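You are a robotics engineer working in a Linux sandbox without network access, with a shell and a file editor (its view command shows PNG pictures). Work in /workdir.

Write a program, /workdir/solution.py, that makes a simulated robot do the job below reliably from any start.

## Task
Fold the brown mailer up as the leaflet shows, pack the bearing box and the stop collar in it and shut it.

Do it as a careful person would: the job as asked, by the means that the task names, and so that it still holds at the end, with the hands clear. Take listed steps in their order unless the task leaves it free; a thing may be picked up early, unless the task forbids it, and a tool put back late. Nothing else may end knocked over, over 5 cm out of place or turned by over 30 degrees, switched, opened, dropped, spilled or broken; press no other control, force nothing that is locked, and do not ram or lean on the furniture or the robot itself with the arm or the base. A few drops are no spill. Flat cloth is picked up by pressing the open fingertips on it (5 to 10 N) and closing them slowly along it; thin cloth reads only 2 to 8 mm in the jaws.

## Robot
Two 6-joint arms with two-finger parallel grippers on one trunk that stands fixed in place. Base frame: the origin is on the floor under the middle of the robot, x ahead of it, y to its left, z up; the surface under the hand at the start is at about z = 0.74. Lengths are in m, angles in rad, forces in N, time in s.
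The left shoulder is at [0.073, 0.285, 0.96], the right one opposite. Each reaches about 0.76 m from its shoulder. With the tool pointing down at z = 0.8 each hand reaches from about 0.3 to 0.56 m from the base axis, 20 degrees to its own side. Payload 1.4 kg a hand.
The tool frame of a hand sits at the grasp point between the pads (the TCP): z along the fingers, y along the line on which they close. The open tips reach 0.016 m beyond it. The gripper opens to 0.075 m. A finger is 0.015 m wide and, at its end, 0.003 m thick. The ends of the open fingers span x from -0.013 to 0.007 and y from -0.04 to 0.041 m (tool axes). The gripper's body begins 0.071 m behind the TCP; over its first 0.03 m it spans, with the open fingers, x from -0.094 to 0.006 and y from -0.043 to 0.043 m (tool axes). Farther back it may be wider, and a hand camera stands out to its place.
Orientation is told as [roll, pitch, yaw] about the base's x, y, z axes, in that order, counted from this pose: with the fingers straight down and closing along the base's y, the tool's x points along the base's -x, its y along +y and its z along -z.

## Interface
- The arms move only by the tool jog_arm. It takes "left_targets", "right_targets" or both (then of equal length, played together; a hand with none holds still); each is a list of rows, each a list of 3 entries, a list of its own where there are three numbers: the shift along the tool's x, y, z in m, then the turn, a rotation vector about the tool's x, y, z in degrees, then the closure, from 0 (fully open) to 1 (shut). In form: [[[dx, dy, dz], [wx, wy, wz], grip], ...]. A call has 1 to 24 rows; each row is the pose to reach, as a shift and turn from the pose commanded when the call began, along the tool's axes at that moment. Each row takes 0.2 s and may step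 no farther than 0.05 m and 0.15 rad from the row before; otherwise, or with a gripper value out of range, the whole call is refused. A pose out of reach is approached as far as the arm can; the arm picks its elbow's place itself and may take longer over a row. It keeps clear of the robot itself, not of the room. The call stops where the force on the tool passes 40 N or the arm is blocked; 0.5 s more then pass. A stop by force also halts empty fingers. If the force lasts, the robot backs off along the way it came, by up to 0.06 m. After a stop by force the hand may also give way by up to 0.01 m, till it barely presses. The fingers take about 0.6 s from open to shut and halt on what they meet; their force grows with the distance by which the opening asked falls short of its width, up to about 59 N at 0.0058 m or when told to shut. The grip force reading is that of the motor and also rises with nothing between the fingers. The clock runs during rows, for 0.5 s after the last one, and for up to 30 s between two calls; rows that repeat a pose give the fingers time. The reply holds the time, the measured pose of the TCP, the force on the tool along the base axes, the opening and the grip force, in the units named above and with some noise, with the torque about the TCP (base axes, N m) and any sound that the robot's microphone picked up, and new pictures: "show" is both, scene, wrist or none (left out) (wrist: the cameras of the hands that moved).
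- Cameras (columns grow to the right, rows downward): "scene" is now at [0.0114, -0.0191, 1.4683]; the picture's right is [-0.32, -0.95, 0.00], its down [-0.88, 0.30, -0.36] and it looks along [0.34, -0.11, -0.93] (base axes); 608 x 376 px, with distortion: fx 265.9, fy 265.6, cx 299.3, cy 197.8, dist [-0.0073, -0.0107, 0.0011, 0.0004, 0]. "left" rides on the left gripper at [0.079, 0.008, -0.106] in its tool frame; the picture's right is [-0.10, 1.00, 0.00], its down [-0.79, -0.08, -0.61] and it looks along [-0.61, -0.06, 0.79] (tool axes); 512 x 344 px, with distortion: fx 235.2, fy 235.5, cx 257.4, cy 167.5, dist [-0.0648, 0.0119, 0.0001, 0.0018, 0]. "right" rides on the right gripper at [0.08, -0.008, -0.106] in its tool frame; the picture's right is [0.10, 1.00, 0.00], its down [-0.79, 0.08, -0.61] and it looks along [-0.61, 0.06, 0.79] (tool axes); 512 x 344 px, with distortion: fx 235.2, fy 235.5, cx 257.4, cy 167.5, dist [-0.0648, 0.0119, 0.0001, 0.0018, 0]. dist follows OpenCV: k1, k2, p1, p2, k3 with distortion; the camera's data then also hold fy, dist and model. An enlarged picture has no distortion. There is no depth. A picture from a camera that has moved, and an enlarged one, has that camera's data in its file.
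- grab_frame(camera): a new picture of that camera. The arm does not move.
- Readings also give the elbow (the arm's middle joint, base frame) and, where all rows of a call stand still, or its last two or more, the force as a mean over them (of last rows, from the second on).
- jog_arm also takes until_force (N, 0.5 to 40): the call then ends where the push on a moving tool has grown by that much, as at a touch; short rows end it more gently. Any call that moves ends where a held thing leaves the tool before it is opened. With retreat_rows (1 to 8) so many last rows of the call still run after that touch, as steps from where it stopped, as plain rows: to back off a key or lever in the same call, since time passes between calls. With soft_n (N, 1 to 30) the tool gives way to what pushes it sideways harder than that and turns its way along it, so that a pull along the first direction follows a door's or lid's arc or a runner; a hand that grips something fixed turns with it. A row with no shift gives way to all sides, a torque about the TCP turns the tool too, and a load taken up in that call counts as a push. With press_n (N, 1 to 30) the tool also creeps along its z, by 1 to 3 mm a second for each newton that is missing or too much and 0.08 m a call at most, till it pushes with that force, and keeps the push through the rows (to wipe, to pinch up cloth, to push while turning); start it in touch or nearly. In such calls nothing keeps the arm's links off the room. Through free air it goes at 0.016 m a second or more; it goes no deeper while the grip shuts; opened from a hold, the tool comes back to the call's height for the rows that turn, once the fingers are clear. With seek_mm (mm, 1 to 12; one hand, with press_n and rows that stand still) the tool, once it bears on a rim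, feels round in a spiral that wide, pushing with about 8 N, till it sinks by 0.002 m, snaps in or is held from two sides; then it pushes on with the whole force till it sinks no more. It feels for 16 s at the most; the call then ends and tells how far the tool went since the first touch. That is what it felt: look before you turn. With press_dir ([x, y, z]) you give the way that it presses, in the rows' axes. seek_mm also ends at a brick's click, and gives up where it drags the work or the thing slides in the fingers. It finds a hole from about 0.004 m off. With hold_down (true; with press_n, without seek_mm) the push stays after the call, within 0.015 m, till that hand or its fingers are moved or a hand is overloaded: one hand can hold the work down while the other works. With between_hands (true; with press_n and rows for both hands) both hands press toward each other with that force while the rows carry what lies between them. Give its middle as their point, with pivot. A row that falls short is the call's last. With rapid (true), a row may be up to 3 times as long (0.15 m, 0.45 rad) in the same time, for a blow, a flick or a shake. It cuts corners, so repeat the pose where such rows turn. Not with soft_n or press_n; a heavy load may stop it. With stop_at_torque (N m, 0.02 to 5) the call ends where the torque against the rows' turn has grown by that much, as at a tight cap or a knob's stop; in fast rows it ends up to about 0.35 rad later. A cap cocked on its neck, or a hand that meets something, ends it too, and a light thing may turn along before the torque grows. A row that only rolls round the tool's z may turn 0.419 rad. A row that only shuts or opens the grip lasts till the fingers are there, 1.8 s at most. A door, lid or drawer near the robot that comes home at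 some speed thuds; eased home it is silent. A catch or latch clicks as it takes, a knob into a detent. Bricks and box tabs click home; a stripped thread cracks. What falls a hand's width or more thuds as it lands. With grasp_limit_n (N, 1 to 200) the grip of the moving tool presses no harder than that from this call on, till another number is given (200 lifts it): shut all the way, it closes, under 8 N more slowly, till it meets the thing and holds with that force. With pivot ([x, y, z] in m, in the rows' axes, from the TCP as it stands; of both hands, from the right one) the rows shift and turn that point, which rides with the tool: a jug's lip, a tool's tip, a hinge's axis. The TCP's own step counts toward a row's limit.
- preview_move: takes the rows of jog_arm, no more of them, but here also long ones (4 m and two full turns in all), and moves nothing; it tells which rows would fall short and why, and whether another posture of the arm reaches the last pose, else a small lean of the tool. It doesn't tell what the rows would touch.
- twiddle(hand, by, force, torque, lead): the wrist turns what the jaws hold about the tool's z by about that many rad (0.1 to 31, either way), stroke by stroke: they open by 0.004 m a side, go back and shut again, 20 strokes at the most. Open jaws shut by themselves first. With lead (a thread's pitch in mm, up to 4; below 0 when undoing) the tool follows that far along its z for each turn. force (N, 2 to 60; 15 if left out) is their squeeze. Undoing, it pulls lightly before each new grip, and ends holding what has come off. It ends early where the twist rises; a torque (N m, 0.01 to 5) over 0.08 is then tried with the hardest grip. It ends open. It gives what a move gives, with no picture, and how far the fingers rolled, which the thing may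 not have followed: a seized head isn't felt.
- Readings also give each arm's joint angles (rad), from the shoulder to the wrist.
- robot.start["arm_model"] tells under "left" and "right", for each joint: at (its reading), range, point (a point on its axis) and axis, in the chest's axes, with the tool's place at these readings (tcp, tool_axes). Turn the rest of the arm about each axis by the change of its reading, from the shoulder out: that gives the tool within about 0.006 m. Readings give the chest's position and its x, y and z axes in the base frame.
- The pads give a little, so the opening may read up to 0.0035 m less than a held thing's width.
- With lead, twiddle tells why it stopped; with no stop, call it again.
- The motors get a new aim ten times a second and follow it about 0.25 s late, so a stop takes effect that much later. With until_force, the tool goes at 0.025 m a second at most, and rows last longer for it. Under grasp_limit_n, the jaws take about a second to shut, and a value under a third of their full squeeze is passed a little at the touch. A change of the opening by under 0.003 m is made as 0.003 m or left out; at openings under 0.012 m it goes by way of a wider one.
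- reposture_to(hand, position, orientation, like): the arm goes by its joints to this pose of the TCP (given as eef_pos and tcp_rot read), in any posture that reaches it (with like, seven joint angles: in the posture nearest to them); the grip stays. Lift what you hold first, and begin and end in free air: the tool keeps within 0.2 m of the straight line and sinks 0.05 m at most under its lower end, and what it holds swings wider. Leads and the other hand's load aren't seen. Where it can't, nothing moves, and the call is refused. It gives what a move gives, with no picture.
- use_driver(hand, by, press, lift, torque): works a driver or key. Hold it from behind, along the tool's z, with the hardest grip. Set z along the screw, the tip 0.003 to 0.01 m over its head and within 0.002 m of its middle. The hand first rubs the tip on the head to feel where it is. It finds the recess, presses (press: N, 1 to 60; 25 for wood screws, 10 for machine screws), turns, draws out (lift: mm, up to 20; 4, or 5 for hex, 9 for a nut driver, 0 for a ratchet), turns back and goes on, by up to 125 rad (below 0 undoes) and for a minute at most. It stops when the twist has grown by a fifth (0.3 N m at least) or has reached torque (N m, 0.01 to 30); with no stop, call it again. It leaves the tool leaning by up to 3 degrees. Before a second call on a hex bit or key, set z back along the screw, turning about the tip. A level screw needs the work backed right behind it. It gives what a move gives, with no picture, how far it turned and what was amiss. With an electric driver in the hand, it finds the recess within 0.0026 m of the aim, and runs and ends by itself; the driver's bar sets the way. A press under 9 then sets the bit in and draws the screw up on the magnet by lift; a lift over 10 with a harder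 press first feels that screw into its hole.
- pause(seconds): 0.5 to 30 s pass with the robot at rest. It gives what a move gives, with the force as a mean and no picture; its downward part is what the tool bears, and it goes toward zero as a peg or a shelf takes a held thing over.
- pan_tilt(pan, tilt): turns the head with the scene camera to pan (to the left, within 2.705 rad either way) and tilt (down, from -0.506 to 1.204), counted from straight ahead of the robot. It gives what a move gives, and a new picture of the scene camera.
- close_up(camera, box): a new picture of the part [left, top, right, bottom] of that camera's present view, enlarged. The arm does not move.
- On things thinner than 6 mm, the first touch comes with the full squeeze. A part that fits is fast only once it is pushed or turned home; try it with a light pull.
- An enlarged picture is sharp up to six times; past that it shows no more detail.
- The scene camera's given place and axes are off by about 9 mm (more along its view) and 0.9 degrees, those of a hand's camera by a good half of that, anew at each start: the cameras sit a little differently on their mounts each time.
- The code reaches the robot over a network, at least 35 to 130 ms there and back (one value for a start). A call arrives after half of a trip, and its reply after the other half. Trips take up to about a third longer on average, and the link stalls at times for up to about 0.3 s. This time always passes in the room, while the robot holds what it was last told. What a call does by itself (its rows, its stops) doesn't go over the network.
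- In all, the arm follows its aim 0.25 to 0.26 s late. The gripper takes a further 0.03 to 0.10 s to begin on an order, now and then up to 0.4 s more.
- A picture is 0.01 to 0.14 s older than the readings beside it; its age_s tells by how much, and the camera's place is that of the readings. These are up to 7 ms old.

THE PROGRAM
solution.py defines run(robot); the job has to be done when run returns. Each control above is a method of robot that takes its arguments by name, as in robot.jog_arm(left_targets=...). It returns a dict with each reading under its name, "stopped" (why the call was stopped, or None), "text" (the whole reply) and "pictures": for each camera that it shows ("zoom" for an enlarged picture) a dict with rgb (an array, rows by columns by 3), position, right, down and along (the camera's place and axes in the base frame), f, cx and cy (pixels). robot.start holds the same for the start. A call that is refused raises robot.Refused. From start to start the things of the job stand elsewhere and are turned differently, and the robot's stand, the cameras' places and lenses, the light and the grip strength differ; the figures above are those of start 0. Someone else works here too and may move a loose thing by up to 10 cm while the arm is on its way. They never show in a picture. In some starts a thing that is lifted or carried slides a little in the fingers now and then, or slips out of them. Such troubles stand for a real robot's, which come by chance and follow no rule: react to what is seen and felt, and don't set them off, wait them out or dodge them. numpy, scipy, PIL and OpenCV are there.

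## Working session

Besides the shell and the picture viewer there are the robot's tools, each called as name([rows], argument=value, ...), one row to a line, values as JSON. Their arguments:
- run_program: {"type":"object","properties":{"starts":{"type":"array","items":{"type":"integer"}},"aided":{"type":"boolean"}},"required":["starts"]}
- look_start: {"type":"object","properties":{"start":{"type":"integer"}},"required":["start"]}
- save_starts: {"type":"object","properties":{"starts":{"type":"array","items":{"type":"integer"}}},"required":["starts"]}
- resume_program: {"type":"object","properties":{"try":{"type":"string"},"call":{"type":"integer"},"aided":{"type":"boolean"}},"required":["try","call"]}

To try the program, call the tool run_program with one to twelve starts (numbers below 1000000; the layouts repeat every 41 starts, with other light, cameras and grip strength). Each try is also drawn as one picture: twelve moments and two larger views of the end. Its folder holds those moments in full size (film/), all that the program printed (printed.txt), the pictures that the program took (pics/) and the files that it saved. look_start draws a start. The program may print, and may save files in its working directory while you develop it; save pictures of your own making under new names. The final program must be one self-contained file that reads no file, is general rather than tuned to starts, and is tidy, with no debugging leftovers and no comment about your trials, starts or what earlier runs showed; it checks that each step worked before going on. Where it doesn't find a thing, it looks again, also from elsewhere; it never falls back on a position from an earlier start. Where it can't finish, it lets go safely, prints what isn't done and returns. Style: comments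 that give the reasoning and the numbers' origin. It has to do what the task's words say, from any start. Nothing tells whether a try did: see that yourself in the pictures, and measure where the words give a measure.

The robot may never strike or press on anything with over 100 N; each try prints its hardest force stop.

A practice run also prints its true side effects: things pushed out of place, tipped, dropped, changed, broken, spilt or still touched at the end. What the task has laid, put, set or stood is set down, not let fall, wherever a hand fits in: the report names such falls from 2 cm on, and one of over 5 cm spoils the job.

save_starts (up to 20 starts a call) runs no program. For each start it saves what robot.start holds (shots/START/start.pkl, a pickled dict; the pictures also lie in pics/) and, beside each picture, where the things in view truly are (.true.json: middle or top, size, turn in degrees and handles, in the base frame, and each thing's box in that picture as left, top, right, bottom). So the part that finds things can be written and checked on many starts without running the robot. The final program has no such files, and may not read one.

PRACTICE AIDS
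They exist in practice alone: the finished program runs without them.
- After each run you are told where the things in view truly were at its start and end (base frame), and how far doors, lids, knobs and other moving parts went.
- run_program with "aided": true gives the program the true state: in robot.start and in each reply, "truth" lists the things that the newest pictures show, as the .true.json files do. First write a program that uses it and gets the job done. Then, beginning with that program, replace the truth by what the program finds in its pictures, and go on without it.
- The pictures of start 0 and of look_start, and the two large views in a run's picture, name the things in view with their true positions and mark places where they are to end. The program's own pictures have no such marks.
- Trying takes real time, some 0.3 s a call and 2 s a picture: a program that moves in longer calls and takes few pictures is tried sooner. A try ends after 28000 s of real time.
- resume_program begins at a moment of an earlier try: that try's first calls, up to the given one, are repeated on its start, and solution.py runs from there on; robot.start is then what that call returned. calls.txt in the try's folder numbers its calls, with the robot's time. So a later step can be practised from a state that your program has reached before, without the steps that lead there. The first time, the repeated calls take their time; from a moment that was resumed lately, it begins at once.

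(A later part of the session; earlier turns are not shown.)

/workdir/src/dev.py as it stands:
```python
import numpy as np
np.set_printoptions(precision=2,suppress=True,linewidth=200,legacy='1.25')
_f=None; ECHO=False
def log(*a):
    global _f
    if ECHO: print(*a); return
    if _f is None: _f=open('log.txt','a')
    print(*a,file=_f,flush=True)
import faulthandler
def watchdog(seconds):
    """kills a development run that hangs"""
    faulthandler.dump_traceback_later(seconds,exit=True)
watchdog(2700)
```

```bash
cd /workdir && cat src/a_geom.py src/b_arm.py src/c_mailer.py src/f_rig.py
```

```text
from dev import log  #DEV
from copy import copy
from functools import lru_cache

import cv2
import numpy as np
from scipy.optimize import least_squares
from scipy.spatial.transform import Rotation

TABLE = 740.0                       # height of the bench top in the base frame
SIDE = {'left': 1, 'right': -1}     # sign of each shoulder's y in the base frame
OTHER = {'left': 'right', 'right': 'left'}
UP = np.array([0.0, 0.0, 1.0])


class Failed(Exception):
    """A step did not work out and cannot be repeated with any hope."""


class Missed(Exception):
    """A move went otherwise than planned; the step may be tried again after a look."""


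# ---------------------------------------------------------------- geometry

def vec(*v):
    return np.array(v, float)


def unit(v):
    return np.asarray(v, float) / np.linalg.norm(v)


def sin(deg):
    return np.sin(np.radians(deg))


def cos(deg):
    return np.cos(np.radians(deg))


def angle(y, x):
    return np.degrees(np.arctan2(y, x))


def wrap(deg):
    return (deg + 180) % 360 - 180


def turn(axis, deg):
    """Rotation about axis 0, 1 or 2."""
    i, j = (axis + 1) % 3, (axis + 2) % 3
    R = np.eye(3)
    R[i, i] = R[j, j] = cos(deg)
    R[j, i] = sin(deg)
    R[i, j] = -R[j, i]
    return R


def rot(v):
    return Rotation.from_rotvec(v, degrees=True).as_matrix()


def rotvec(R):
    return Rotation.from_matrix(R).as_rotvec(degrees=True)


def pose(R=np.eye(3), p=(0, 0, 0)):
    T = np.eye(4)
    T[:3, :3], T[:3, 3] = R, p
    return T


def inverse(T):
    return pose(T[:3, :3].T, -T[:3, :3].T @ T[:3, 3])


def apply(T, points):
    """Points taken through a pose, or through each of many poses."""
    points = np.asarray(points, float)
    return points @ np.swapaxes(T[..., :3, :3], -1, -2) + (T[..., None, :3, 3] if points.ndim > 1 else T[..., :3, 3])


def nudge(v):
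    """Pose of a small shift v[:3] and turn v[3:6]."""
    return pose(rot(v[3:6]), v[:3])


def as_nudge(T):
    return np.r_[T[:3, 3], rotvec(T[:3, :3])]


def on_table(place):
    """Pose of a thing that lies on the bench at place = (x, y, yaw), or of many."""
    x, y, yaw = np.moveaxis(np.asarray(place, float), -1, 0)
    T = np.tile(pose(p=TABLE * UP), x.shape + (1, 1))
    T[..., 0, 0] = T[..., 1, 1] = cos(yaw)
    T[..., 1, 0], T[..., 0, 1], T[..., 0, 3], T[..., 1, 3] = sin(yaw), -sin(yaw), x, y
    return T


def block(xs, ys, zs):
    return np.array([(x, y, z) for x in xs for y in ys for z in zs], float)


def box_gap(points, solid):
    """How far points lie outside the upright box round a solid; inside, it is negative."""
    return np.maximum(solid.min(0) - points, points - solid.max(0)).max(-1)


def between(value, knots, *columns):
    """Each column of a table, interpolated at value."""
    return vec(*(np.interp(value, knots, column) for column in columns))
from a_geom import *  #DEV


# ---------------------------------------------------------------- the arms

# Link lengths and joint ranges are those of robot.start["arm_model"].
JOINT_AXES = (2, 1, 1, 1, 0, 2)
LINKS = np.array([(20, 0, 0), (0, 0, 264), (-60, 0, 245), (0, 0, 74), (0, 0, 0), (44, 0, 166.3)])
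JOINT_LOW = vec(-148, -88, 2, -88, -88, -118)
JOINT_HIGH = vec(148, 118, 175, 88, 88, 118)
TOOL_DOWN = np.diag([-1.0, 1.0, -1.0])     # roll, pitch and yaw count from here
OPENING = 75.0
TIP = 16.0                                 # the fingertips lie this far beyond the TCP

# Give of the joints in rad per N m, measured by pressing on the bench: the motors'
# springs, which the readings show, and the gears behind them, which they do not.
MOTOR_GIVE = 1 / vec(80, 80, 80, 10, 10, 10)
GEAR_GIVE = vec(0.0005, 0.0005, 0.002, 0.01, 0.015, 0.02)

# What is calibrated for an arm, with its usual value and spread: six joint zeros,
# shift and tilt of the shoulder, shift and tilt of the hand camera on its mount.
ARM_USUAL = np.r_[0, 0.4, 0.4, 0, 0, 0, 2, 0, -1, 0, -0.8, 0, np.zeros(6)]
ARM_SPREAD = vec(0.7, 0.7, 0.8, 3.5, 1.7, 2.7, 3.5, 2.5, 2.5, 0.3, 0.4, 0.3, 4, 4, 4, 0.4, 0.4, 0.4)
# The tool is off by degrees but only by millimetres. So a joint's zero comes with the shift
# that keeps the tool in place in the usual posture: these are its levers, in mm a degree.
LEVERS = np.array([(0, 1, 4.7, 3.7, 0, 0), (-5.5, 0, 0, 0, 2.8, -0.8), (0, 4.2, 3, -0.8, 0, 0)])


class Arm:
    """Kinematics of one arm, and the link between its readings and its true pose."""

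    def __init__(self, name):
        self.name = name
        self.shoulder = vec(60, 300 * SIDE[name], 960)
        self.errors = ARM_USUAL.copy()

    def joints(self, reply):
        """The six real joints out of the seven that are read, the same way round on both arms."""
        j, s = np.degrees(reply[self.name + '_joint angles']), -SIDE[self.name]
        return vec(s * j[0], j[1], j[3], j[4], s * (j[5] - 90), s * j[6])

    def chain(self, q):
        """Tool pose, and a point on each joint's axis with that axis."""
        p, R, points, axes = self.shoulder, np.eye(3), [], []
        for axis, joint, link in zip(JOINT_AXES, q, LINKS):
            points.append(p)
            axes.append(R[:, axis])
            R = R @ turn(axis, joint)
            p = p + R @ link
        return pose(R, p), np.array(points), np.array(axes)

    def solve(self, T):
        """Joint angles for tool poses (one or many), and the degrees left to the nearest limit."""
        R = T[..., :3, :3]
        x, y, z = np.moveaxis(T[..., :3, 3] - R @ LINKS[5] - self.shoulder, -1, 0)
        swing = angle(y, x)
        c, s = cos(swing)[..., None], sin(swing)[..., None]
        ahead, aside = c * R[..., 0, :] + s * R[..., 1, :], c * R[..., 1, :] - s * R[..., 0, :]
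        pitch = angle(ahead[..., 2], R[..., 2, 2]) % 360
        out = np.hypot(x, y) - LINKS[0, 0] - LINKS[3, 2] * sin(pitch)
        up = z - LINKS[3, 2] * cos(pitch)
        a, b = LINKS[1, 2], np.linalg.norm(LINKS[2])
        stretch = (out ** 2 + up ** 2 - a ** 2 - b ** 2) / (2 * a * b)
        bend = np.degrees(np.arccos(np.clip(stretch, -1, 1)))
        lean = angle(out, up) - angle(b * sin(bend), a + b * cos(bend))
        elbow = bend + angle(-LINKS[2, 0], LINKS[2, 2])
        q = np.stack([swing, lean, elbow, wrap(pitch - lean - elbow),
                      np.degrees(np.arcsin(np.clip(-aside[..., 2], -1, 1))), angle(aside[..., 0], aside[..., 1])], -1)
        straight = bend - 15 - 100 * np.maximum(abs(stretch) - 1, 0)    # a straight elbow is a limit too
        return q, np.minimum(np.minimum(q - JOINT_LOW, JOINT_HIGH - q).min(-1), straight)

    def mounting(self, errors):
        return pose(p=self.shoulder) @ nudge(errors[6:12]) @ pose(p=-self.shoulder)

    def torques(self, q, point, force):
        _, points, axes = self.chain(q)
        return np.cross(axes, point - points) @ force / 1000

    def true_pose(self, q, errors=None, load=None, at=TIP * UP):
        """Where the tool truly is at the readings q, with the force load on its point at."""
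        errors = self.errors if errors is None else errors
        if load is not None:
            q = q + np.degrees(GEAR_GIVE * self.torques(q, apply(self.chain(q)[0], at), load))
        return self.mounting(errors) @ self.chain(q + errors[:6])[0]

    def margin(self, T):
        q, left = self.solve(inverse(self.mounting(self.errors)) @ T)
        q = q - self.errors[:6]
        return np.minimum(left, np.minimum(q - JOINT_LOW, JOINT_HIGH - q).min(-1))

    def aim(self, T, point=None, force=None):
        """The pose to command so that the tool truly stands at T and pushes with force at point."""
        q = self.solve(inverse(self.mounting(self.errors)) @ T)[0]
        if force is not None:
            q = q + np.degrees((MOTOR_GIVE + GEAR_GIVE) * self.torques(q, point, force))
        return self.chain(q - self.errors[:6])[0]

    def wrist_motor(self, T):
        """Points round the motor that sticks out 97 mm from the wrist, square to the last link."""
        q = self.solve(T)[0]
        swing, pitch = q[..., 0], q[..., 1:4].sum(-1)
        axis = np.stack([cos(swing) * cos(pitch), sin(swing) * cos(pitch), -sin(pitch)], -1)
        return (apply(T, -LINKS[5]) - 70 * axis)[..., None, :] + 24 * block((-1, 1), (-1, 1), (-1, 1))

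    def solids(self, q, width):
        """Hand and links as convex point sets in the base frame, a little oversize."""
        T, points, _ = self.chain(q + self.errors[:6])
        parts = [apply(T, part) for part in hand_solids(width)]
        for a, b, r in ((1, 2, 55), (2, 3, 50), (3, 4, 42)):
            cube = block((-r, r), (-r, r), (-r, r))
            parts.append(np.vstack([points[a] + cube, points[b] + cube]))
        return [apply(self.mounting(self.errors), part) for part in parts]


def hand_solids(width):
    """Fingers, rail, body and camera in tool axes, measured in pictures of the hand."""
    parts = []
    for s in (1, -1):
        # sections of a finger: height, its back edge and its thickness; the front edge is straight
        cuts = [block((back, 6), (s * width / 2, s * (width / 2 + thick)), (z,))
                for z, back, thick in ((16, -6, 2.5), (0, -21, 5.5), (-14, -32, 7.5), (-50, -62, 26), (-64, -94, 26))]
        parts += [np.vstack(pair) for pair in zip(cuts, cuts[1:])]
    return parts + [block((-94, 6), (-46, 46), (-87, -62)), block((-74, -14), (-30, 30), (-190, -87)),
                    block((-14, 70), (-12, 12), (-133, -113)), block((62, 100), (-25, 25), (-135, -95))]


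@lru_cache
def hand_points(width):
    """Corners of the hand's parts and of the wrist, and points between them, for clearance tests."""
    solids = hand_solids(width)
    parts = [solids[3], *solids[7:], block((-42, 42), (-42, 42), (-42, 42)) - LINKS[5]]
    return np.unique(np.vstack([((part[:, None] + part[None]) / 2).reshape(-1, 3) for part in parts]), axis=0)


SHELF = block((-200, 168), (-450, 450), (895, 922))     # the plate that carries the arms
BODY = block((-200, 164), (-440, 440), (0, 925))        # what the robot keeps its hands out of, by preview_move
from b_arm import *  #DEV


# ---------------------------------------------------------------- the mailer

def arc(x, y, radius, start, end, count):
    return [(x + radius * cos(a), y + radius * sin(a)) for a in np.linspace(start, end, count)]


def mirrored(half):
    return half + [(-x, y) for x, y in half[::-1]]


# The die cut, measured in enlarged pictures of the flat blank. The mailer frame has its
# origin under the middle of the base, x to the right, y toward the lid and z up.
CARD = 3.0
WALL_Y = 56.5       # creases of the front and back wall
WALL = 63.0         # height of all walls
EAR_X, EAR = 90.0, 51.0
SIDE_X = 93.3       # crease of an outer side wall
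INNER_X, INNER = 163.0, 60.0
LID_Y, WING_X, TUCK_Y = 119.5, 82.0, 229.2


def cut_panels():
    """name: (parent, point on its crease, direction in which it lies from there, outline)"""
    panels = {
        'base': (None, (0, 0), (0, 0), mirrored([(SIDE_X, -WALL_Y), (SIDE_X, WALL_Y)])),
        'front': ('base', (0, -WALL_Y), (0, -1),
                  mirrored([(EAR_X, -WALL_Y), (EAR_X, -119)] + arc(0, -119, 11, 0, 75, 4))),
        'back': ('base', (0, WALL_Y), (0, 1), mirrored([(EAR_X, WALL_Y), (EAR_X, LID_Y)])),
        'lid': ('back', (0, LID_Y), (0, 1), mirrored([(WING_X, LID_Y), (WING_X, TUCK_Y)])),
        'tuck': ('lid', (0, TUCK_Y), (0, 1), mirrored([(76.5, TUCK_Y)] + arc(56.5, 266, 20, 0, 90, 5)))}
    ear = [(90, 59.5), (137, 59.5), (141, 63), (141, 103), (117, 116.5), (90, 117.5)]
    inner = [(163, 53.5), (223, 50.5), (223, 40), (226, 38), (226, 20), (223, 18)]
    for s, side in ((1, 'right '), (-1, 'left ')):
        for name, parent, x, outline in (
                ('back ear', 'back', EAR_X, ear),
                ('front ear', 'front', EAR_X, [(x, -y) for x, y in ear]),
                ('outer', 'base', SIDE_X, [(93.3, -57.5), (156.3, -57.5), (156.3, 57.5), (93.3, 57.5)]),
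                ('top', side + 'outer', SIDE_X + WALL, [(156.3, -57.5), (163, -57.5), (163, 57.5), (156.3, 57.5)]),
                ('inner', side + 'top', INNER_X, inner + [(x, -y) for x, y in inner[::-1]]),
                ('wing', 'lid', WING_X, [(82, 123), (90, 123), (106, 130), (122, 144), (131, 157), (134.5, 168),
                                         (134.5, 205), (82, 222.5)])):
            panels[side + name] = (parent, (s * x, 0), (s, 0), [(s * x, y) for x, y in outline])
    return panels


PANELS = cut_panels()


def panel_poses(angles):
    """For each panel, the pose that takes its flat outline to the mailer frame.

    The creases lie in the middle of the card, which is z = 0 of the flat outline."""
    poses = {}
    for name, (parent, crease, way, _) in PANELS.items():
        if parent is None:
            poses[name] = pose(p=CARD / 2 * UP)
            continue
        fold, crease = angles.get(name, 0), vec(*crease, 0)
        R = turn(1, -fold * way[0]) if way[0] else turn(0, fold * way[1])
        poses[name] = poses[parent] @ pose(R, crease - R @ crease)
    return poses


def edge_samples(outline, step=7):
    """Points along an outline, with the outward normal at each."""
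    corners = np.array(outline, float)
    following = np.roll(corners, -1, 0)
    hand = np.sign(np.sum(corners[:, 0] * following[:, 1] - corners[:, 1] * following[:, 0]))
    points, normals = [], []
    for a, b in zip(corners, following):
        count = int(round(np.linalg.norm(b - a) / step))
        along = unit(b - a)
        points += [(*(a + (b - a) * (i + 0.5) / count), 0) for i in range(count)]
        normals += [(hand * along[1], -hand * along[0], 0)] * count
    return np.array(points), np.array(normals)


def dense_outline(outline, step=25):
    """The outline in short pieces, which stay straight enough under a lens's distortion."""
    corners = [vec(x, y, 0) for x, y in outline]
    return np.vstack([np.linspace(a, b, int(np.linalg.norm(b - a) / step) + 1, endpoint=False)
                      for a, b in zip(corners, corners[1:] + corners[:1])])


EDGES = {name: edge_samples(panel[3]) for name, panel in PANELS.items()}
RINGS = {name: dense_outline(panel[3]) for name, panel in PANELS.items()}
from e_bench import *  #DEV
import pickle  #DEV


# ---------------------------------------------------------------- moving and looking

# Moves are written in a frame that lies on the bench, mostly the mailer's. AHEAD is the
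# frame of a mailer that squarely faces the robot: x to the robot's right, y away from it.
AHEAD = -90.0
UPRIGHT = turn(2, -AHEAD) @ TOOL_DOWN      # fingers down, closing along x, camera toward -y


def attitude(lean_x, lean_y, roll):
    """An upright hand, rolled about the vertical and then leant over toward +x and +y."""
    return rot((-lean_y, lean_x, 0)) @ turn(2, roll) @ UPRIGHT


def attitude_of(R):
    back = -R[:, 2]
    lean = back[:2] * np.degrees(np.arccos(np.clip(back[2], -1, 1))) / (np.linalg.norm(back[:2]) + 1e-9)
    camera = rot((-lean[1], lean[0], 0)).T @ R[:, 0]
    return vec(*lean, np.degrees(np.arctan2(camera[0], -camera[1])))


class Way:
    """A waypoint in the base frame, kept as numbers that may be interpolated.

    point is where the tip of one finger's pad (finger = 1 or -1, along the tool's y) or the
    middle between both tips (0) is to be, and force is what it is to exert there."""

    def __init__(self, numbers):
        self.numbers = numbers
        self.point, self.force = numbers[0:3], numbers[3:6]
        self.width, self.offset = numbers[9], vec(0, numbers[10], TIP)
        R = turn(2, AHEAD) @ attitude(*numbers[6:9])
        self.pose = pose(R, self.point - R @ self.offset)

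    @staticmethod
    def at(place, point, lean, width=0, finger=0, force=(0, 0, 0)):
        """From a point, lean (x, y, roll) and force given in the frame at place."""
        frame, extra = on_table(place), wrap(place[2] - AHEAD)
        lean = turn(2, extra) @ vec(*lean) + extra * UP
        return Way(np.r_[apply(frame, point), frame[:3, :3] @ force, lean, width, finger * width / 2])

    @staticmethod
    def of(T, width, side=0, force=(0, 0, 0)):
        """From a pose of the tool in the base frame, with the point side mm along the tool's y."""
        return Way(np.r_[apply(T, (0, side, TIP)), force, attitude_of(turn(2, -AHEAD) @ T[:3, :3]), width, side])

    def turned(self, by):
        """Turned about its point by a rotation vector in the base frame."""
        numbers = self.numbers.copy()
        numbers[6:9] = attitude_of(turn(2, -AHEAD) @ rot(by) @ self.pose[:3, :3])
        return Way(numbers)

    def raised(self, height):
        return self.but(self.point + height * UP)

    def toward(self, other, share):
        return Way(self.numbers + share * (other.numbers - self.numbers))

    def but(self, point=None, force=None, width=None):
        numbers = self.numbers.copy()
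        for part, value in ((slice(0, 3), point), (slice(3, 6), force)):
            if value is not None:
                numbers[part] = value
        if width is not None:
            numbers[9:] = width, numbers[10] * width / max(self.width, 1e-6)
        return Way(numbers)


class Rig:
    """The robot, with moves through true waypoints and pictures with true poses."""

    def __init__(self, robot):
        self.robot, self.reply = robot, robot.start
        self.arms = {hand: Arm(hand) for hand in SIDE}
        self.calibration = Calibration(self.arms)
        self.commanded, self.way, self.gripping, self.unsure = {}, {}, set(), set()
        self.overview = self.bench = None
        self.clicks, self.gains = 0, {}
        self.calls, self.truth = 0, {}  #DEV
        for hand in SIDE:
            self.take_pose(hand)

    def call(self, name, **arguments):
        self.calls += 1  #DEV
        reply = getattr(self.robot, name)(**arguments)
        if 'left_joint angles' in reply:
            self.reply = reply
        self.clicks += sum(line.count('click') for line in reply['text'].splitlines() if line.startswith('heard'))
        self.note(name, reply)  #DEV
        return reply

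    def joints(self, hand):
        return self.arms[hand].joints(self.reply)

    def width(self, hand):
        return 1000 * self.reply[hand + '_grip_width']

    def load(self, hand):
        """Force on the tool along the base axes."""
        return np.array(self.reply.get(hand + '_mean force', self.reply[hand + '_contact_force']), float)

    def tool(self, hand):
        return self.arms[hand].true_pose(self.joints(hand), load=self.load(hand), at=self.way[hand].offset)

    def here(self, hand, force=(0, 0, 0), side=None):
        """A waypoint where the hand has truly come to rest: its force is then the only one."""
        way = self.way[hand]
        return Way.of(self.tool(hand), way.width, way.offset[1] if side is None else side, force)

    def point(self, hand):
        """Where the point of the present waypoint has truly got to."""
        return apply(self.tool(hand), self.way[hand].offset)

    def take_pose(self, hand):
        """Goes on from where the arm stands, as the robot does after a stop."""
        T, old = self.arms[hand].true_pose(self.joints(hand)), self.way.get(hand)
        self.commanded[hand] = self.arms[hand].chain(self.joints(hand))[0]
        self.way[hand] = Way.of(T, old.width, old.offset[1]) if old else Way.of(T, self.width(hand))

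    def aim(self, hand, way):
        return self.arms[hand].aim(way.pose, way.point, way.force)

    def go(self, paths, step=45, settle=0, **options):
        """Plays {hand: waypoints} together, step mm in each row of 0.2 s."""
        paths = {hand: path if isinstance(path, list) else [path] for hand, path in paths.items()}
        rows, now = [], {hand: self.way[hand] for hand in paths}
        for i in range(max(map(len, paths.values()))):
            goal = {hand: path[min(i, len(path) - 1)] for hand, path in paths.items()}
            count = 1
            for hand in paths:
                before = self.aim(hand, now[hand]) if rows else self.commanded[hand]
                change = as_nudge(inverse(before) @ self.aim(hand, goal[hand]))
                # 8 degrees keep a row within the 0.15 rad that it may turn
                count = max(count, np.linalg.norm(change[:3]) / step, np.linalg.norm(change[3:]) / 8)
                if goal[hand].force.any():      # the jaws act sooner than the arm, so in touch they go slowly
                    count = max(count, abs(goal[hand].width - now[hand].width) / 4)
            count = int(np.ceil(count - 0.01))
            rows += [{hand: now[hand].toward(goal[hand], (k + 1) / count) for hand in paths} for k in range(count)]
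            now = goal
        self.play(rows + rows[-1:] * settle, **options)

    def play(self, rows, **options):
        """Sends rows of waypoints, split where one would step too far, 24 to a call."""
        hands, steps = list(rows[0]), []
        before = {hand: self.commanded[hand] for hand in hands}
        for row in rows:
            change = {hand: as_nudge(inverse(before[hand]) @ self.aim(hand, row[hand])) for hand in hands}
            count = int(max(max(np.linalg.norm(c[:3]) / 49, np.linalg.norm(c[3:]) / 8.5) for c in change.values())) + 1
            steps += [(row, {hand: before[hand] @ nudge(change[hand] * (k + 1) / count) for hand in hands})
                      for k in range(count)]
            before = steps[-1][1]
        self.check(rows)  #DEV
        for first in range(0, len(steps), 24):
            chunk, targets = steps[first:first + 24], {}
            for hand in hands:
                shifts = [as_nudge(inverse(self.commanded[hand]) @ poses[hand]) for _, poses in chunk]
                targets[hand + '_targets'] = [
                    [(shift[:3] / 1000).tolist(), shift[3:].tolist(),
                     1.0 if hand in self.gripping else float(np.clip(1 - row[hand].width / OPENING, 0, 1))]
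                    for shift, (row, _) in zip(shifts, chunk)]
                self.way[hand], self.commanded[hand] = chunk[-1][0][hand], chunk[-1][1][hand]
            reply = self.call('jog_arm', **targets, **options)
            short = [hand for hand in hands if f'{hand} hand out of reach' in reply['text']]
            if reply['stopped'] or short:
                for hand in SIDE if reply['stopped'] else short:
                    self.take_pose(hand)
                    self.unsure.add(hand)
                raise Missed(reply['stopped'] or 'a pose was out of reach')

    def confirm(self, hand):
        """An arm settles for a moment after a stop, so its aim is known anew only by an absolute move."""
        T = self.commanded[hand]
        try:
            self.call('reposture_to', hand=hand, position=(T[:3, 3] / 1000).tolist(),
                      orientation=Rotation.from_matrix(T[:3, :3] @ TOOL_DOWN).as_euler('xyz').tolist(),
                      like=list(self.reply[hand + '_joint angles']))
            self.unsure.discard(hand)
        except self.robot.Refused:
            pass

    def gap(self, points):
        """How far points stay from the robot's body and from the leaflet."""
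        return np.minimum(box_gap(points, BODY), self.bench.leaflet_gap(points))

    def room(self, hand, poses, width=OPENING):
        """Clearance of the hand in each pose from shelf, leaflet and joint limits (3 mm to the degree)."""
        arm = self.arms[hand]
        points = np.concatenate([apply(poses, hand_points(width)), arm.wrist_motor(poses)], -2)
        return np.minimum(self.gap(points).min(-1), 3 * arm.margin(poses))

    def room_along(self, hand, ways):
        return self.room(hand, np.array([way.pose for way in ways])).min()

    def picture(self, data, hand=None):
        """A picture with its true pose and the robot's own parts marked."""
        camera = hand or 'scene'
        if camera not in self.gains:    # taken from its first view, which is a whole one
            self.gains[camera] = white_balance(data['rgb'])
        picture = Picture(data, self.gains[camera])
        picture.arm = self.arms.get(hand)
        if hand:
            picture.joints = self.joints(hand)
            picture.mount = inverse(picture.arm.chain(picture.joints)[0]) @ picture.told
        picture.pose = self.calibration.camera(picture)
        solids = [SHELF]
        for name, arm in self.arms.items():
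            solids += arm.solids(self.joints(name), self.width(name))
        picture.hide(solids, 6 if hand else int(picture.focal[0] / 130))
        self.pictures = getattr(self, 'pictures', [])[-3:] + [picture]  #DEV
        return picture

    def hand_picture(self, hand):
        return self.picture(self.call('grab_frame', camera=hand)['pictures'][hand], hand)

    def scene_picture(self):
        """The head looks straight ahead and as far down as it can, and is never moved again."""
        self.overview = self.picture(self.call('pan_tilt', pan=0.0, tilt=1.2)['pictures']['scene'])
        return self.overview

    def close_up(self, points):
        """An enlarged part of the scene camera's view that holds these points."""
        pixels = self.overview.project(points)
        middle, half = (pixels.max(0) + pixels.min(0)) / 2, (pixels.max(0) - pixels.min(0)) / 2 + 6
        size = vec(*self.overview.size[::-1]) - 1
        half = np.minimum(max(half / size) * size, size / 2)
        middle = np.clip(middle, half, size - half)
        box = [int(round(v)) for v in (*(middle - half), *(middle + half))]
        return self.picture(self.call('close_up', camera='scene', box=box)['pictures']['zoom'])
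    #DEV<
    def note(self, name, reply):
        for t in reply.get('truth') or []: self.truth[t['name'].replace('brown mailer ','')]=t
        self.fresh=[t['name'].replace('brown mailer ','') for t in reply.get('truth') or []]
        if reply.get('stopped'): log('STOP',self.calls,reply['stopped'])
        for line in reply['text'].splitlines():
            if line and not line.startswith(('t:','left_','right_','chest','head','truth','{','[')) and not any(k in line for k in('stops so far','stopped in row','picture','joints allow','taken','cx and cy')) and len(line)<400: log('  >',self.calls,line)
    def check(self, rows):
        for hand in rows[0]:
            m=min(self.arms[hand].margin(r[hand].pose) for r in rows)
            if m<2: log('REACH',self.calls+1,hand,round(m,1),*[self.arms[hand].solve(r[hand].pose)[0].round() for r in rows if self.arms[hand].margin(r[hand].pose)==m][:1])
        import sys; sys.path.insert(0,'/workdir'); from plan import handpts,cKDTree
        worst={}
        for r in rows:
            W={**self.way,**r}; P={h:apply(W[h].pose,handpts(int(round(W[h].width/5)*5))) for h in SIDE}
            d={'hands':cKDTree(P['left'][::2]).query(P['right'][::2],distance_upper_bound=40)[0].min()-8}
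            for h in r:
                far=np.linalg.norm(P[h]-apply(W[h].pose,TIP*UP),axis=1)>55
                d['table '+h]=P[h][far,2].min()-TABLE+5; d['body '+h]=box_gap(P[h],BODY).min()+8
            for k,v in d.items(): worst[k]=min(worst.get(k,99),v)
        bad={k:round(v) for k,v in worst.items() if v<14}
        if bad: log('NEAR',self.calls+1,bad)
    #DEV>


class Rehearsal(Rig):
    """Stands in for the rig and only notes where a step would take the hands."""

    def __init__(self, rig):
        self.way, self.noted = dict(rig.way), {hand: [] for hand in SIDE}
        self.gripping, self.clicks = set(), 0

    def go(self, paths, **_):
        for hand, path in paths.items():
            self.noted[hand] += path if isinstance(path, list) else [path]
            self.way[hand] = self.noted[hand][-1]

    def play(self, rows, **_):
        for row in rows:
            self.go(row)

    def tool(self, hand):
        return self.way[hand].pose

    def width(self, hand):
        return self.way[hand].width

    def load(self, hand):
        return -self.way[hand].force
```

```bash
cd /workdir && cat src/g_job.py src/h_fold.py
```

```text
from f_rig import *  #DEV


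# ---------------------------------------------------------------- finding things

# Lean, roll and height of the hand for the calibration views: between them they move every joint.
SIGHTS = (((10, -10, 0), 110), ((35, 0, 20), 75), ((15, -20, 85), 100), ((20, -15, -40), 90))


class Job:
    """What is known of the mailer and the goods, and the looks and touches that all steps share."""

    def __init__(self, robot):
        self.rig = Rig(robot)
        self.place, self.angles = None, {}
        self.items = goods()

    def rest(self, *hands):
        """Takes hands up and to the sides, out of the scene camera's view of the mailer."""
        hands, middle = hands or tuple(SIDE), (0, np.clip(self.place[1], -110, 110), AHEAD)
        self.rig.go({hand: Way.at(middle, (-300 * SIDE[hand], 340, 210), (0, 0, 0), OPENING) for hand in hands})
        for hand in sorted(self.rig.unsure & set(hands)):
            self.rig.confirm(hand)

    def stand_aside(self):
        """Takes both hands out of the view of the whole bench, and gives a picture of it."""
        self.rig.go({hand: [Way.at((0, 0, AHEAD), (-420 * s, 340, 215), (0, -10, 0), OPENING),
                            Way.at((0, 0, AHEAD), (-600 * s, 240, 220), (20 * s, -10, 40 * s), OPENING)]
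                     for hand, s in SIDE.items()})
        return self.rig.scene_picture()

    def survey(self):
        """Finds the flat blank and calibrates on it, anew if it has not lain still meanwhile."""
        rig = self.rig
        for _ in range(3):
            picture = self.stand_aside()
            self.place, share = match_mailer(picture, {}, vec(400, -50), 300, np.arange(-180, 180, 4))
            log('blank', self.place, round(share, 2))
            if share < 0.4:
                continue
            rig.bench = Bench(picture, self.place)
            enough = self.calibrate()
            picture = self.stand_aside()
            self.locate()
            shift = self.place - rig.calibration.place
            if enough and np.linalg.norm(shift[:2]) < 5 and abs(wrap(shift[2])) < 1.5:
                rig.bench = Bench(picture, self.place)
                return
        raise Failed('the flat mailer could not be found and measured')

    def calibrate(self):
        """Shows the blank to all cameras; tells whether each hand got at least three good views."""
        rig = self.rig
        rig.calibration.begin(self.place)
        enough = rig.calibration.add(rig.close_up(np.vstack(footprint(self.place, {}))))
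        spots = block((-90, -45, 0, 45, 90), range(-40, 161, 20), (0,))
        for hand in SIDE:
            s = -SIDE[hand]
            for lap, ((lean_x, lean_y, roll), height) in enumerate(SIGHTS * 2):
                if lap >= len(SIGHTS):
                    rig.calibration.review()
                    if rig.calibration.views(hand) >= 4:
                        break
                lean = (s * lean_x, lean_y, s * roll)
                sight = attitude(*lean) @ (-73, 0, 122)     # from the middle of the view to the fingertips
                ways = [Way.at((*spot[:2], AHEAD), (height + 5 * lap * (lap >= len(SIGHTS))) * sight / sight[2], lean, OPENING)
                        for spot in apply(on_table(self.place), spots)]
                room = rig.room(hand, np.array([way.pose for way in ways]))
                cost = np.hypot(2 * spots[:, 0], spots[:, 1] - 70) + [abs(way.point[0] - 400) for way in ways]
                if room.max() > 12:
                    rig.go({hand: ways[np.where(room > 12, cost, np.inf).argmin()]}, settle=2)
                    rig.calibration.add(rig.hand_picture(hand))
            enough &= rig.calibration.views(hand) >= 3
            self.rest(hand)
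        self.place = rig.calibration.place
        log('calibrated', round(rig.calibration.cost), self.place, *(a.errors[:6].round(1) for a in rig.arms.values()))
        return enough

    def locate(self, *names):
        """Measures the mailer's place and the named folds in an enlarged scene picture."""
        rig = self.rig
        for _ in range(3):
            corners = np.vstack(footprint(self.place, self.angles))
            picture = rig.close_up(np.vstack([corners + shift for shift in block((-15, 15), (-15, 15), (0,))]))
            camera, brown = inverse(picture.pose), warmth(cv2.GaussianBlur(picture.rgb, (0, 0), 1)) > BROWN
            seen = picture.hidden == 0

            def model(x):
                angles = {**self.angles, **dict(zip(names, x[3:]))}
                return [{name: camera @ on_table(x[:3]) @ T for name, T in panel_poses(angles).items()}]

            def overlap(x):
                cover = card_cover(picture, model(x)[0]) > 0
                return np.sum(cover & brown & seen) / max(np.sum((cover | brown) & seen), 1)

            def fitted(x):
                fit = EdgeFit([picture], model, x, [15, 15, 5] + [20] * len(names), (20, 14, 9, 5, 3, 2))
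                log('locate', names, fit.x.round(1), 'moved', (fit.x[:3] - self.place).round(1), fit.count(), round(fit.share(), 2), 'iou', round(overlap(fit.x), 3), self.true())
                return fit.x

            x = fitted(np.r_[self.place, [self.angles.get(name, 0) for name in names]])
            # Edges are sought only near the model, so a fold that stands quite otherwise is found by its area.
            for k in range(3, len(x)):
                other = max((np.r_[x[:k], fold, x[k + 1:]] for fold in range(-30, 111, 10)), key=overlap)
                if overlap(other) > overlap(x) + 0.004:
                    x = max(x, fitted(other), key=overlap)
            self.picture = picture  #DEV
            if overlap(x) > 0.75:
                self.place = x[:3]
                self.angles.update(zip(names, x[3:]))
                return
            yaws = self.place[2] + np.arange(-44, 45, 4)
            self.place, _ = match_mailer(rig.scene_picture(), self.angles, self.place[:2], 140, yaws)
            log('searched', self.place, _)
        raise Failed('the mailer does not look as it should')

    def see(self, item, picture, around=None, floor=0):
        """Looks for the item in a picture and notes its place; tells whether it was found."""
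        spot = item.spot(picture, self.rig.bench, around)
        if spot is not None and picture is self.rig.overview:
            picture = self.rig.close_up(block((-65, 65), (-65, 65), (0,)) + (*spot, TABLE))
        place = None if spot is None else item.fit(picture, spot, floor)
        if place is not None:
            item.place = place
        return place is not None

    def find(self, item):
        """Looks for the item over the whole bench, then with the hand cameras where the robot hides it."""
        rig = self.rig
        if self.see(item, self.stand_aside()):
            return
        for out, roll in ((470, 70), (180, -60), (330, 0), (150, 75)):
            for hand, s in SIDE.items():
                rig.go({hand: Way.at((0, 0, AHEAD), (-out * s, 330, 200), (0, 0, -roll * s), OPENING)}, settle=1)
                found = self.see(item, rig.hand_picture(hand))
                self.rest(hand)
                if found:
                    return
        raise Failed(f'the {item.name} cannot be found')

    def way(self, hand, point, lean, width=0, finger=0, force=(0, 0, 0)):
        """A waypoint in the mailer frame, written for the right hand and mirrored for the left."""
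        s = -SIDE[hand]
        flip = vec(s, 1, 1)
        return Way.at(self.place, flip * point, vec(s, 1, s) * lean, width, s * finger, flip * force)

    def tip(self, hand):
        """Where the hand's point is, in the coordinates of way()."""
        return apply(inverse(on_table(self.place)), self.rig.point(hand)) * (-SIDE[hand], 1, 1)

    def touch(self, hand, way, height=70):
        """Comes down on a waypoint. Joint friction keeps the hand up to 5 mm above its aim."""
        self.rig.go({hand: [way.raised(height), way.raised(12)]})
        self.rig.go({hand: way.raised(-7)}, step=7, settle=1)

    def hold(self, hand, spot, lean=(25, 0, 90), width=OPENING, force=20, height=70):
        way = self.way(hand, (*spot, CARD), lean, width)
        self.touch(hand, way, height)
        self.rig.go({hand: self.rig.here(hand, force * unit(0.6 * way.pose[:3, 2] - UP))}, step=14, settle=1)
        self.st('hold', hand)

    def let_go(self, hand, shift=(0, 0, 60)):
        here = self.rig.here(hand)
        shift = turn(2, self.place[2]) @ (vec(-SIDE[hand], 1, 1) * shift)
        self.rig.go({hand: [here, here.but(here.point + shift)]}, step=25)

    def peel(self, hand, edge, heading, to, lean=0, opening=OPENING):
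        rig, edge, out = self.rig, vec(*edge, 0), vec(cos(heading), sin(heading), 0)
        inner = -1 if heading < -45 else 1
        level = rot(lean * out) @ attitude(0, 0, heading + 90 * (1 - inner))
        middle = edge + (4 - opening / 2) * out + (CARD / 2 + 6 * abs(sin(lean))) * UP
        down = self.way(hand, middle, attitude_of(rot(-2.5 * np.cross(out, UP)) @ level), opening)
        side = -SIDE[hand] * inner
        hinge, press = np.cross(-side * down.pose[:3, 1], UP), unit(0.4 * down.pose[:3, 2] - UP)
        self.touch(hand, down)
        self.cop('touch', hand)
        for _ in range(2):
            rig.go({hand: rig.here(hand, 26 * press, side * opening / 4)}, step=14, settle=2)
            self.cop('down', hand)
        rig.gripping.add(hand)
        rig.go({hand: rig.way[hand].but(width=opening - 4)}, settle=4, grasp_limit_n=9)
        self.cop('closed', hand)
        width = rig.width(hand)
        pivot = Way.of(rig.tool(hand), width, side * width / 2)
        rig.play([{hand: pivot.turned(tilt * hinge).but(force=(26 - 4 * tilt / to) * press)}
                  for tilt in (-1, -0.5, 0, 0.5, 1, 1.5, 2, 3, *np.linspace(4, to, 10))])
        self.cop('tilted', hand)
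        held = rig.width(hand) > opening - 19
        rig.gripping.discard(hand)
        rig.play([{hand: rig.way[hand].but(force=force * press, width=opening)} for force in (20, 16, 12, 8, 4)], grasp_limit_n=200)
        rig.go({hand: [rig.here(hand).raised(8), down.raised(60)]}, step=25)
        return held

    def snap(self, tag, half=170, centre=(0, 0, 40)):  #DEV
        p = self.rig.close_up(apply(on_table(self.place), block((-half, half), (-half * .6, half * .6), (0,)) + centre))  #DEV
        cv2.imwrite(f'{self.rig.calls:03d}_{tag}.png', p.rgb[..., ::-1].astype(np.uint8))  #DEV
    #DEV<
    def true(self):
        T=self.rig.truth; ab=lambda n:''.join(w[0] for w in n.split()).upper() if ' ' in n else n
        if 'brown mailer' not in T: return ''
        m=T['brown mailer']
        return '| '+' '.join(f"{ab(n)}={T[n]['now']:.0f}" for n in sorted(self.rig.fresh) if 'now' in T[n] and abs(T[n]['now'])>0.6)+f" M{[round(1000*c) for c in m['centre']]} {m['yaw']}"+(f" tilt {m['tilt']}" if m['tilt'] else '')
    def cop(self,tag,hand):
        if isinstance(self.rig,Rehearsal): return
        rig=self.rig; T=rig.tool(hand); F=T[:3,:3].T@rig.load(hand); M=T[:3,:3].T@np.array(rig.reply[hand+'_moment'])*1000; G=inverse(on_table(self.place))@T; w=rig.width(hand)
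        log(rig.calls,tag,'cop %.0f'%((M[0]+16*F[1])/F[2]) if abs(F[2])>2 else '','F',F.round(1),'tips',*(apply(G,(0,k*w/2,16)).round(1) for k in (1,-1)),'w%.1f'%w,'g',rig.reply[hand+'_gripper_force'],self.true())
    def st(self,tag,*hands):
        if isinstance(self.rig,Rehearsal): return
        rig=self.rig; F=inverse(on_table(self.place))
        log(rig.calls,f"{rig.reply['t']:.0f}s",tag,*(f"{h[0]} {apply(F,rig.point(h)).round(1)} e{(F[:3,:3]@(rig.point(h)-rig.way[h].point)).round(0)} F{(F[:3,:3]@rig.load(h)).round(1)} w{rig.width(h):.1f}" for h in hands or SIDE),self.true())
    def save(self,tag=''):
        j=copy(self); j.rig=copy(self.rig); r=j.rig; r.robot=None; r.reply={k:v for k,v in r.reply.items() if k!='pictures'}; r.pictures=[]
        r.calibration=copy(r.calibration); r.calibration.sights=[]; r.calibration.mounts={}
        pickle.dump(j,open(f'state_{r.calls}.pkl','wb')); log('SAVED',r.calls,tag,f"{r.reply['t']:.0f}s")
    @classmethod
    def restore(cls,robot,run,n):
        j=pickle.load(open(f'/workdir/runs/{run}/state_{n}.pkl','rb')); j.__class__=cls; j.rig.robot=robot; return j
    #DEV>
from g_job import *  #DEV


class Folder(Job):
    def on(self, name, x, y, z=0, **angles):
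        """A point of a panel's flat outline in the mailer frame, and the way that folds the panel."""
        T = panel_poses({**self.angles, **{n.replace('_', ' '): a for n, a in angles.items()}})[name]
        return apply(T, (x, y, z)), T[:3, 2]

    def bend(self, hand, path, start, end, force, most, stride=14):
        rig, angles = self.rig, np.arange(start - 20, end + 20.0)
        track, reached = np.array([path(a).point for a in angles]), start
        for _ in range(30):
            way = path(min(reached + stride, end + 4))
            rig.go({hand: way.but(force=force * way.force)}, step=14, settle=1)
            tip = rig.point(hand)
            reached = angles[np.linalg.norm(track - tip, axis=1).argmin()]
            self.st(f'bend {reached:.0f} f{force:.1f}', hand)
            force = max(force + 0.14 * (way.point - tip) @ way.force, 0)
            if reached >= end - 3 or force > most:
                break
        return reached

    def ease(self, hand, path, start, end):
        self.rig.go({hand: [path(a).but(force=0) for a in np.linspace(start, end, 7)[1:]]}, step=14)

    def crease(self, hand, s):
        rig, force, first = self.rig, 7, None
        for _ in range(10):
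            _, y, z = self.tip(hand)
            fold = angle(z, s * y - WALL_Y)
            push = turn(2, self.place[2]) @ unit(vec(0, -s * sin(fold), cos(fold)) - 0.5 * UP)
            rig.go({hand: rig.here(hand, force * push)}, step=6, settle=2)
            _, y, z = self.tip(hand)
            fold = angle(z, s * y - WALL_Y)
            first = first or fold
            self.st(f'crease {force:.0f} {fold:.1f} {fold + (141 - first) / 2:.1f}', hand)
            if fold + (141 - first) / 2 > 156:
                break
            force = min(max(force + 2, 9 - rig.load(hand) @ push) if fold < first + 9 else force + 2, 36)
        return push

    def behind_lid(self, hand, lid=4):
        def path(fold):
            x, y, *lean, drag = between(
                fold + lid - 4, (0, 15, 35, 60, 80, 100, 112, 124, 135, 137),
                (68, 68, 68, 68, 68, 68, 64, 54, 42, 42), (186, 186, 186, 186, 186, 186, 186, 150, 106, 106),
                (60, 70, 72, 68, 58, 46, 40, 30, 24, 24), (-10, -10, -10, 0, 8, 14, 10, 12, 16, 16),
                (0, 0, 0, 0, 0, 0, 10, 35, 62, 62), (0, 0, 0, 0.4, 0.4, 0.4, 0.6, 0.6, 0.6, 0))
            point, push = self.on('lid', x, y, -4, back=fold, lid=lid)
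            return self.way(hand, point, lean, 0, 0, unit(push - drag * vec(0, cos(fold), sin(fold))))
        return path

    def lift_back(self, hand):
        rig, other, path = self.rig, OTHER[hand], self.behind_lid(hand)
        self.peel(hand, (134.5, 186), 0, 32, 25)
        rig.go({hand: self.way(hand, (160, 186, 70), (50, -10, 0))})
        self.hold(other, (20, -14), (30, -16, 90), 0, 24)
        rig.go({hand: [self.way(hand, (x, 186, z), (lean, -10, 0), 0, 0, (-push, 0, 0.7 * push)) for x, z, lean, push in
                       ((150, 20, 55, 0), (145, 2, 55, 0), (118, 2, 55, 0), (92, 3, 57, 1.5), (66, 8, 60, 2))]}, step=15)
        self.st('under', hand)
        reached = self.bend(hand, path, 8, 100, 2, 6)
        self.ease(hand, path, reached, 34)
        self.let_go(other, (130, -20, 110))
        self.let_go(hand, (110, 0, 10))
        self.angles.update({'back': 44, hand + ' wing': 20})

    def astride_front(self, hand, x):
        def path(fold):
            lean = np.interp(fold, (20, 60, 110, 160), (28, 32, 25, 15))
            edge, push = self.on('front', x, -119, -CARD / 2, front=fold)
            along = vec(0, sin(lean), -cos(lean)) if fold < 90 - lean else vec(0, cos(fold), -sin(fold))
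            width = np.interp(fold, (90, 120), (50, 30))
            return self.way(hand, edge + 11 * along, (np.interp(fold, (10, 50), (5, 18)), -lean, 90), width, 1, push)
        return path

    def lift_front(self, hand):
        rig, other, path = self.rig, OTHER[hand], self.astride_front(hand, 55)
        self.peel(hand, (55, -119), -90, 33, -18)
        rig.go({hand: self.way(hand, (55, -135, 70), (5, -28, 90), 50, 1)})
        self.hold(other, (55, -2), (28, 0, 90), 55, 28)
        rig.go({hand: [self.way(hand, p, (5, -28, 90), 50, 1) for p in ((55, -130, 3), (55, -116, 3))]}, step=25)
        self.st('under', hand)
        reached = self.bend(hand, path, 8, 76, 3, 9)
        self.ease(hand, path, reached, 20)
        self.let_go(other, (110, 0, 90))
        self.let_go(hand, (0, -20, 70))
        self.angles['front'] = 35

    def fold_back(self, hand):
        rig, other, path = self.rig, OTHER[hand], self.behind_lid(hand)
        self.hold(other, (168, 0), (40, 0, 90), OPENING, 30)
        rig.go({hand: [self.way(hand, (180, 40, 110), (40, -10, 40)), self.way(hand, (160, 165, 70), (66, -25, 0)),
                       path(36).but(force=0)]})
        self.bend(hand, path, 44, 134, 0.5, 6, 12)
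        self.crease(hand, 1)
        rig.go({hand: rig.here(hand, -20 * UP)}, step=12, settle=1)
        self.st('pinned', hand)

        def under_tuck(fold, x=58):
            point, closing = self.on('tuck', x, 255, 16, back=161, lid=-fold)
            return self.way(other, point, between(fold, (15, 58), (70, 64), (-13, -38), (0, -35)), 0, 0, -closing)
        self.let_go(other, (20, 0, 45))
        self.st('let go', hand)
        rig.go({other: [under_tuck(-3, 170).but(force=0), under_tuck(-3).but(force=0)]})
        self.st('under')
        reached = self.bend(other, under_tuck, -3, 60, 1.5, 7)
        self.st('opened')
        self.ease(other, under_tuck, reached, 15)
        self.let_go(other, (110, -10, 10))
        self.hold(other, (168, 0), (40, 0, 90), OPENING, 30, height=90)
        rig.go({hand: rig.here(hand, -4 * UP)}, step=8)
        self.angles['lid'] = -25
        self.ease(hand, self.behind_lid(hand, -26), 152, 82)
        self.let_go(hand, (100, -5, 10))
        self.let_go(other, (30, -10, 60))
        self.angles.update({'back': 92, 'left back ear': -38, 'right back ear': -38})

    def fold_front(self, hand):
        rig, other, path = self.rig, OTHER[hand], self.astride_front(hand, -35)
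        self.hold(other, (168, 0), (40, 0, 90), OPENING, 30, height=90)
        rig.go({hand: [path(20).but(force=0).raised(70), path(20).but(force=0)]}, step=25)
        self.bend(hand, path, 30, 138, 1, 8)
        push = self.crease(hand, -1)
        rig.go({hand: rig.here(hand, 5 * push)}, step=8)
        self.ease(hand, path, 136, 78)
        self.let_go(hand)
        self.let_go(other)
        self.angles.update({'front': 92, 'left front ear': -38, 'right front ear': -38})

    def ear(self, hand, wall):
        s, knots = (-1 if wall == 'front' else 1), (0, 30, 60, 90, 120, 145, 165)
        leans = (((53, 48, 42, 40, 38, 35, 35), (-22, -26, -24, -12, -3, 4, 6), (-25, -35, -50, -65, -72, -75, -75)) if s < 0 else
                 ((58, 58, 57, 50, 40, 30, 22), (-12, -12, -13, -20, -30, -37, -39), (-12, -10, -15, -30, -45, -58, -68)))

        def path(fold, x=130, z=-4):
            y = np.interp(fold, knots, (72, 76, 82, 86, 80, 74, 70))
            point, push = self.on(f'right {wall} ear', x, y * s, z, **{f'right_{wall}_ear': fold})
            return self.way(hand, point, between(fold, knots, *leans), 0, 0, push)
        self.rig.go({hand: [self.way(hand, point, between(0, knots, *leans)) 
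                            for point in ((205, 40 * s, 45), (180, 112 * s, 22), (110, 112 * s, 17))]})
        self.rig.go({hand: [path(-62, 122).but(force=0), path(-15).but(force=path(-15).force)]}, step=15)
        self.st('behind', hand)
        reached = self.bend(hand, path, -15, 155, 1.5, 5, stride=24)
        self.ease(hand, path, reached, 75)
        self.rig.go({hand: [path(75, 135, -16).but(force=0), path(75, 135, -30).but(force=0).raised(70)]}, step=25)
        self.angles[f'{hand} {wall} ear'] = 85
        self.st('free', hand)

    def stand_wall(self, hand, wall):
        """Takes a wall by one of its ears and tips it in until the ear stands on the base.

        Folding the ears leaves the walls leaning out by up to 8 degrees, and a crease's friction
        keeps them so. The ears' top edges are then too high for the side walls to roll over."""
        rig, s = self.rig, (-1 if wall == 'front' else 1)
        start, bent = min(self.angles[wall], 90), np.clip(self.angles[f'{hand} {wall} ear'], 70, 95)

        def astride(fold, down=0):
            point, _ = self.on(f'right {wall} ear', 120, 99 * s, **{wall: fold, f'right_{wall}_ear': bent})
            lean = (28 if s > 0 else 6) + s * (fold - 90)
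            return self.way(hand, point, attitude_of(turn(0, lean) @ attitude(0, 0, s * (90 - bent))), 34, 0, -down * UP)
        above = astride(start).but(astride(start).point - 55 * astride(start).pose[:3, 2])
        rig.go({hand: above})
        rig.go({hand: astride(start)}, step=15, settle=1)
        rig.gripping.add(hand)
        rig.go({hand: astride(start)}, settle=4, grasp_limit_n=15)
        self.st('ear held', hand)
        rig.go({hand: [astride((start + 96) / 2, 2), astride(96, 4)]}, step=5, settle=2)
        self.st('stood', hand)
        rig.gripping.discard(hand)
        rig.go({hand: rig.here(hand)}, settle=3, grasp_limit_n=200)
        rig.go({hand: above}, step=25)
        self.angles[wall] = 90

    def stand_walls(self, hand):
        for wall in ('back', 'front'):
            self.stand_wall(hand, wall)

    def astride(self, hand, point, tilt, lean, width, force=(0, 0, 0)):
        """The jaws across a side wall, tilted outward and leant toward the front; point is the inner tip."""
        return self.way(hand, point, attitude_of(turn(1, tilt) @ turn(0, lean) @ attitude(0, 0, 0)), width, 1, force)

    def raising(self, hand):
        def path(fold):
            curl, tilt, depth, lean, width = between(fold, (0, 20, 45, 95), (10, 24, 24, 24), (52, 52, 50, 42), (8, 10, 13, 22),
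                                                     (8, 12, 18, 20), (0, 0, 0, 56))
            edge, push = self.on('right inner', 223, -8, -CARD / 2 - 2, right_outer=fold, right_top=curl / 3, right_inner=2 * curl / 3)
            slope = max(fold + curl, 90 - tilt)
            return self.astride(hand, edge - depth * vec(cos(slope), 0, sin(slope)), tilt, lean, width, push)
        return path

    def rolling(self, hand):
        def path(curl):
            outer, inner, tilt, y, lean, back = between(
                curl, (25, 60, 90, 120, 150, 180), (96, 98, 92, 90, 90, 90), (16, 38, 52, 66, 78, 90), (42, 36, 25, 14, 5, 0),
                (-8, -14, -20, -20, -20, -20), (20, 23, 26, 26, 26, 26), (108, 100, 96, 96, 95.5, 95))
            point, push = self.on('right inner', 201, y, -CARD / 2 - 1, right_outer=outer, right_top=curl - inner, right_inner=inner)
            return self.astride(hand, point, tilt, lean, min((back - point[0]) / cos(tilt), OPENING), push)
        return path

    def roll_side(self, hand):
        rig, other = self.rig, OTHER[hand]
        self.peel(hand, (226, -28), 0, 32, 24, 66)
        outside = self.astride(hand, (238, -8, 2), 52, 8, 0)
        rig.go({hand: outside.raised(60)})
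        self.hold(other, (35, 6), (26, -6, 88), 0, 22, height=100)
        rig.go({hand: [outside.raised(15), outside, self.astride(hand, (211, -8, 2), 52, 8, 0)]}, step=20)
        self.st('under', hand)
        self.bend(hand, self.raising(hand), 0, 95, 1.2, 5)
        self.bend(hand, self.rolling(hand), 25, 128, 1.5, 9)
        rig.go({hand: [self.astride(hand, (66, -18, 30), 5, 24, 31, (1.5, 0, -2)),
                       self.astride(hand, (68, -16, 9), 0, 22, 30, (1.5, 0, -2))]}, step=8, settle=1)
        self.st('low', hand)
        rig.gripping.add(hand)
        rig.clicks = 0
        for squeeze in (30, 45):
            rig.go({hand: self.astride(hand, (84.5, -16, 10), 0, 22, 10)}, step=6, settle=5, grasp_limit_n=squeeze)
            self.st(f'shut {squeeze}', hand)
            if rig.width(hand) < 11.5:
                break

    def seat(self, hand):
        rig = self.rig

        def across(z):
            return self.way(hand, (90, -16, z), attitude_of(turn(0, 22) @ attitude(0, 0, 0)), 14)
        rig.gripping.discard(hand)
        rig.go({hand: across(10)}, settle=3)
        rig.go({hand: across(22)}, settle=1, step=10)
        rig.gripping.add(hand)
        rig.go({hand: across(22)}, settle=5, grasp_limit_n=6)
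        press = unit(0.6 * rig.way[hand].pose[:3, 2] - UP)
        for force in (8, 14, 20):
            if not rig.clicks:
                rig.go({hand: rig.here(hand, force * press, 0)}, step=6, settle=2)
                self.st(f'push {force} clicks {rig.clicks}', hand)
        here = rig.here(hand)
        rig.go({hand: here}, step=6)
        rig.gripping.discard(hand)
        rig.go({hand: here.but(width=30)}, settle=2, grasp_limit_n=200)
        self.let_go(hand, (0, -30, 90))
        self.let_go(OTHER[hand], (20, -10, 100))
        self.angles.update({f'{hand} {name}': 90 for name in ('outer', 'top', 'inner', 'back ear', 'front ear')}, back=88, front=88)

    def press_home(self, hand):
        rig = self.rig
        self.touch(hand, self.way(hand, (89, -10, 67), (0, -8, 90)), 35)
        rig.go({hand: rig.here(hand, -25 * UP)}, step=8, settle=2)
        self.st(f'top clicks {rig.clicks}', hand)
        self.let_go(hand)

    def ear_in(self, hand, wall):
        self.hold(OTHER[hand], (176, -10), (36, 0, 90), 72, 31, height=60)
        self.ear(hand, wall)
        self.let_go(OTHER[hand], (50, 0, 80))

    def side_wall(self, hand):
        self.roll_side(hand)
        self.seat(hand)
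```

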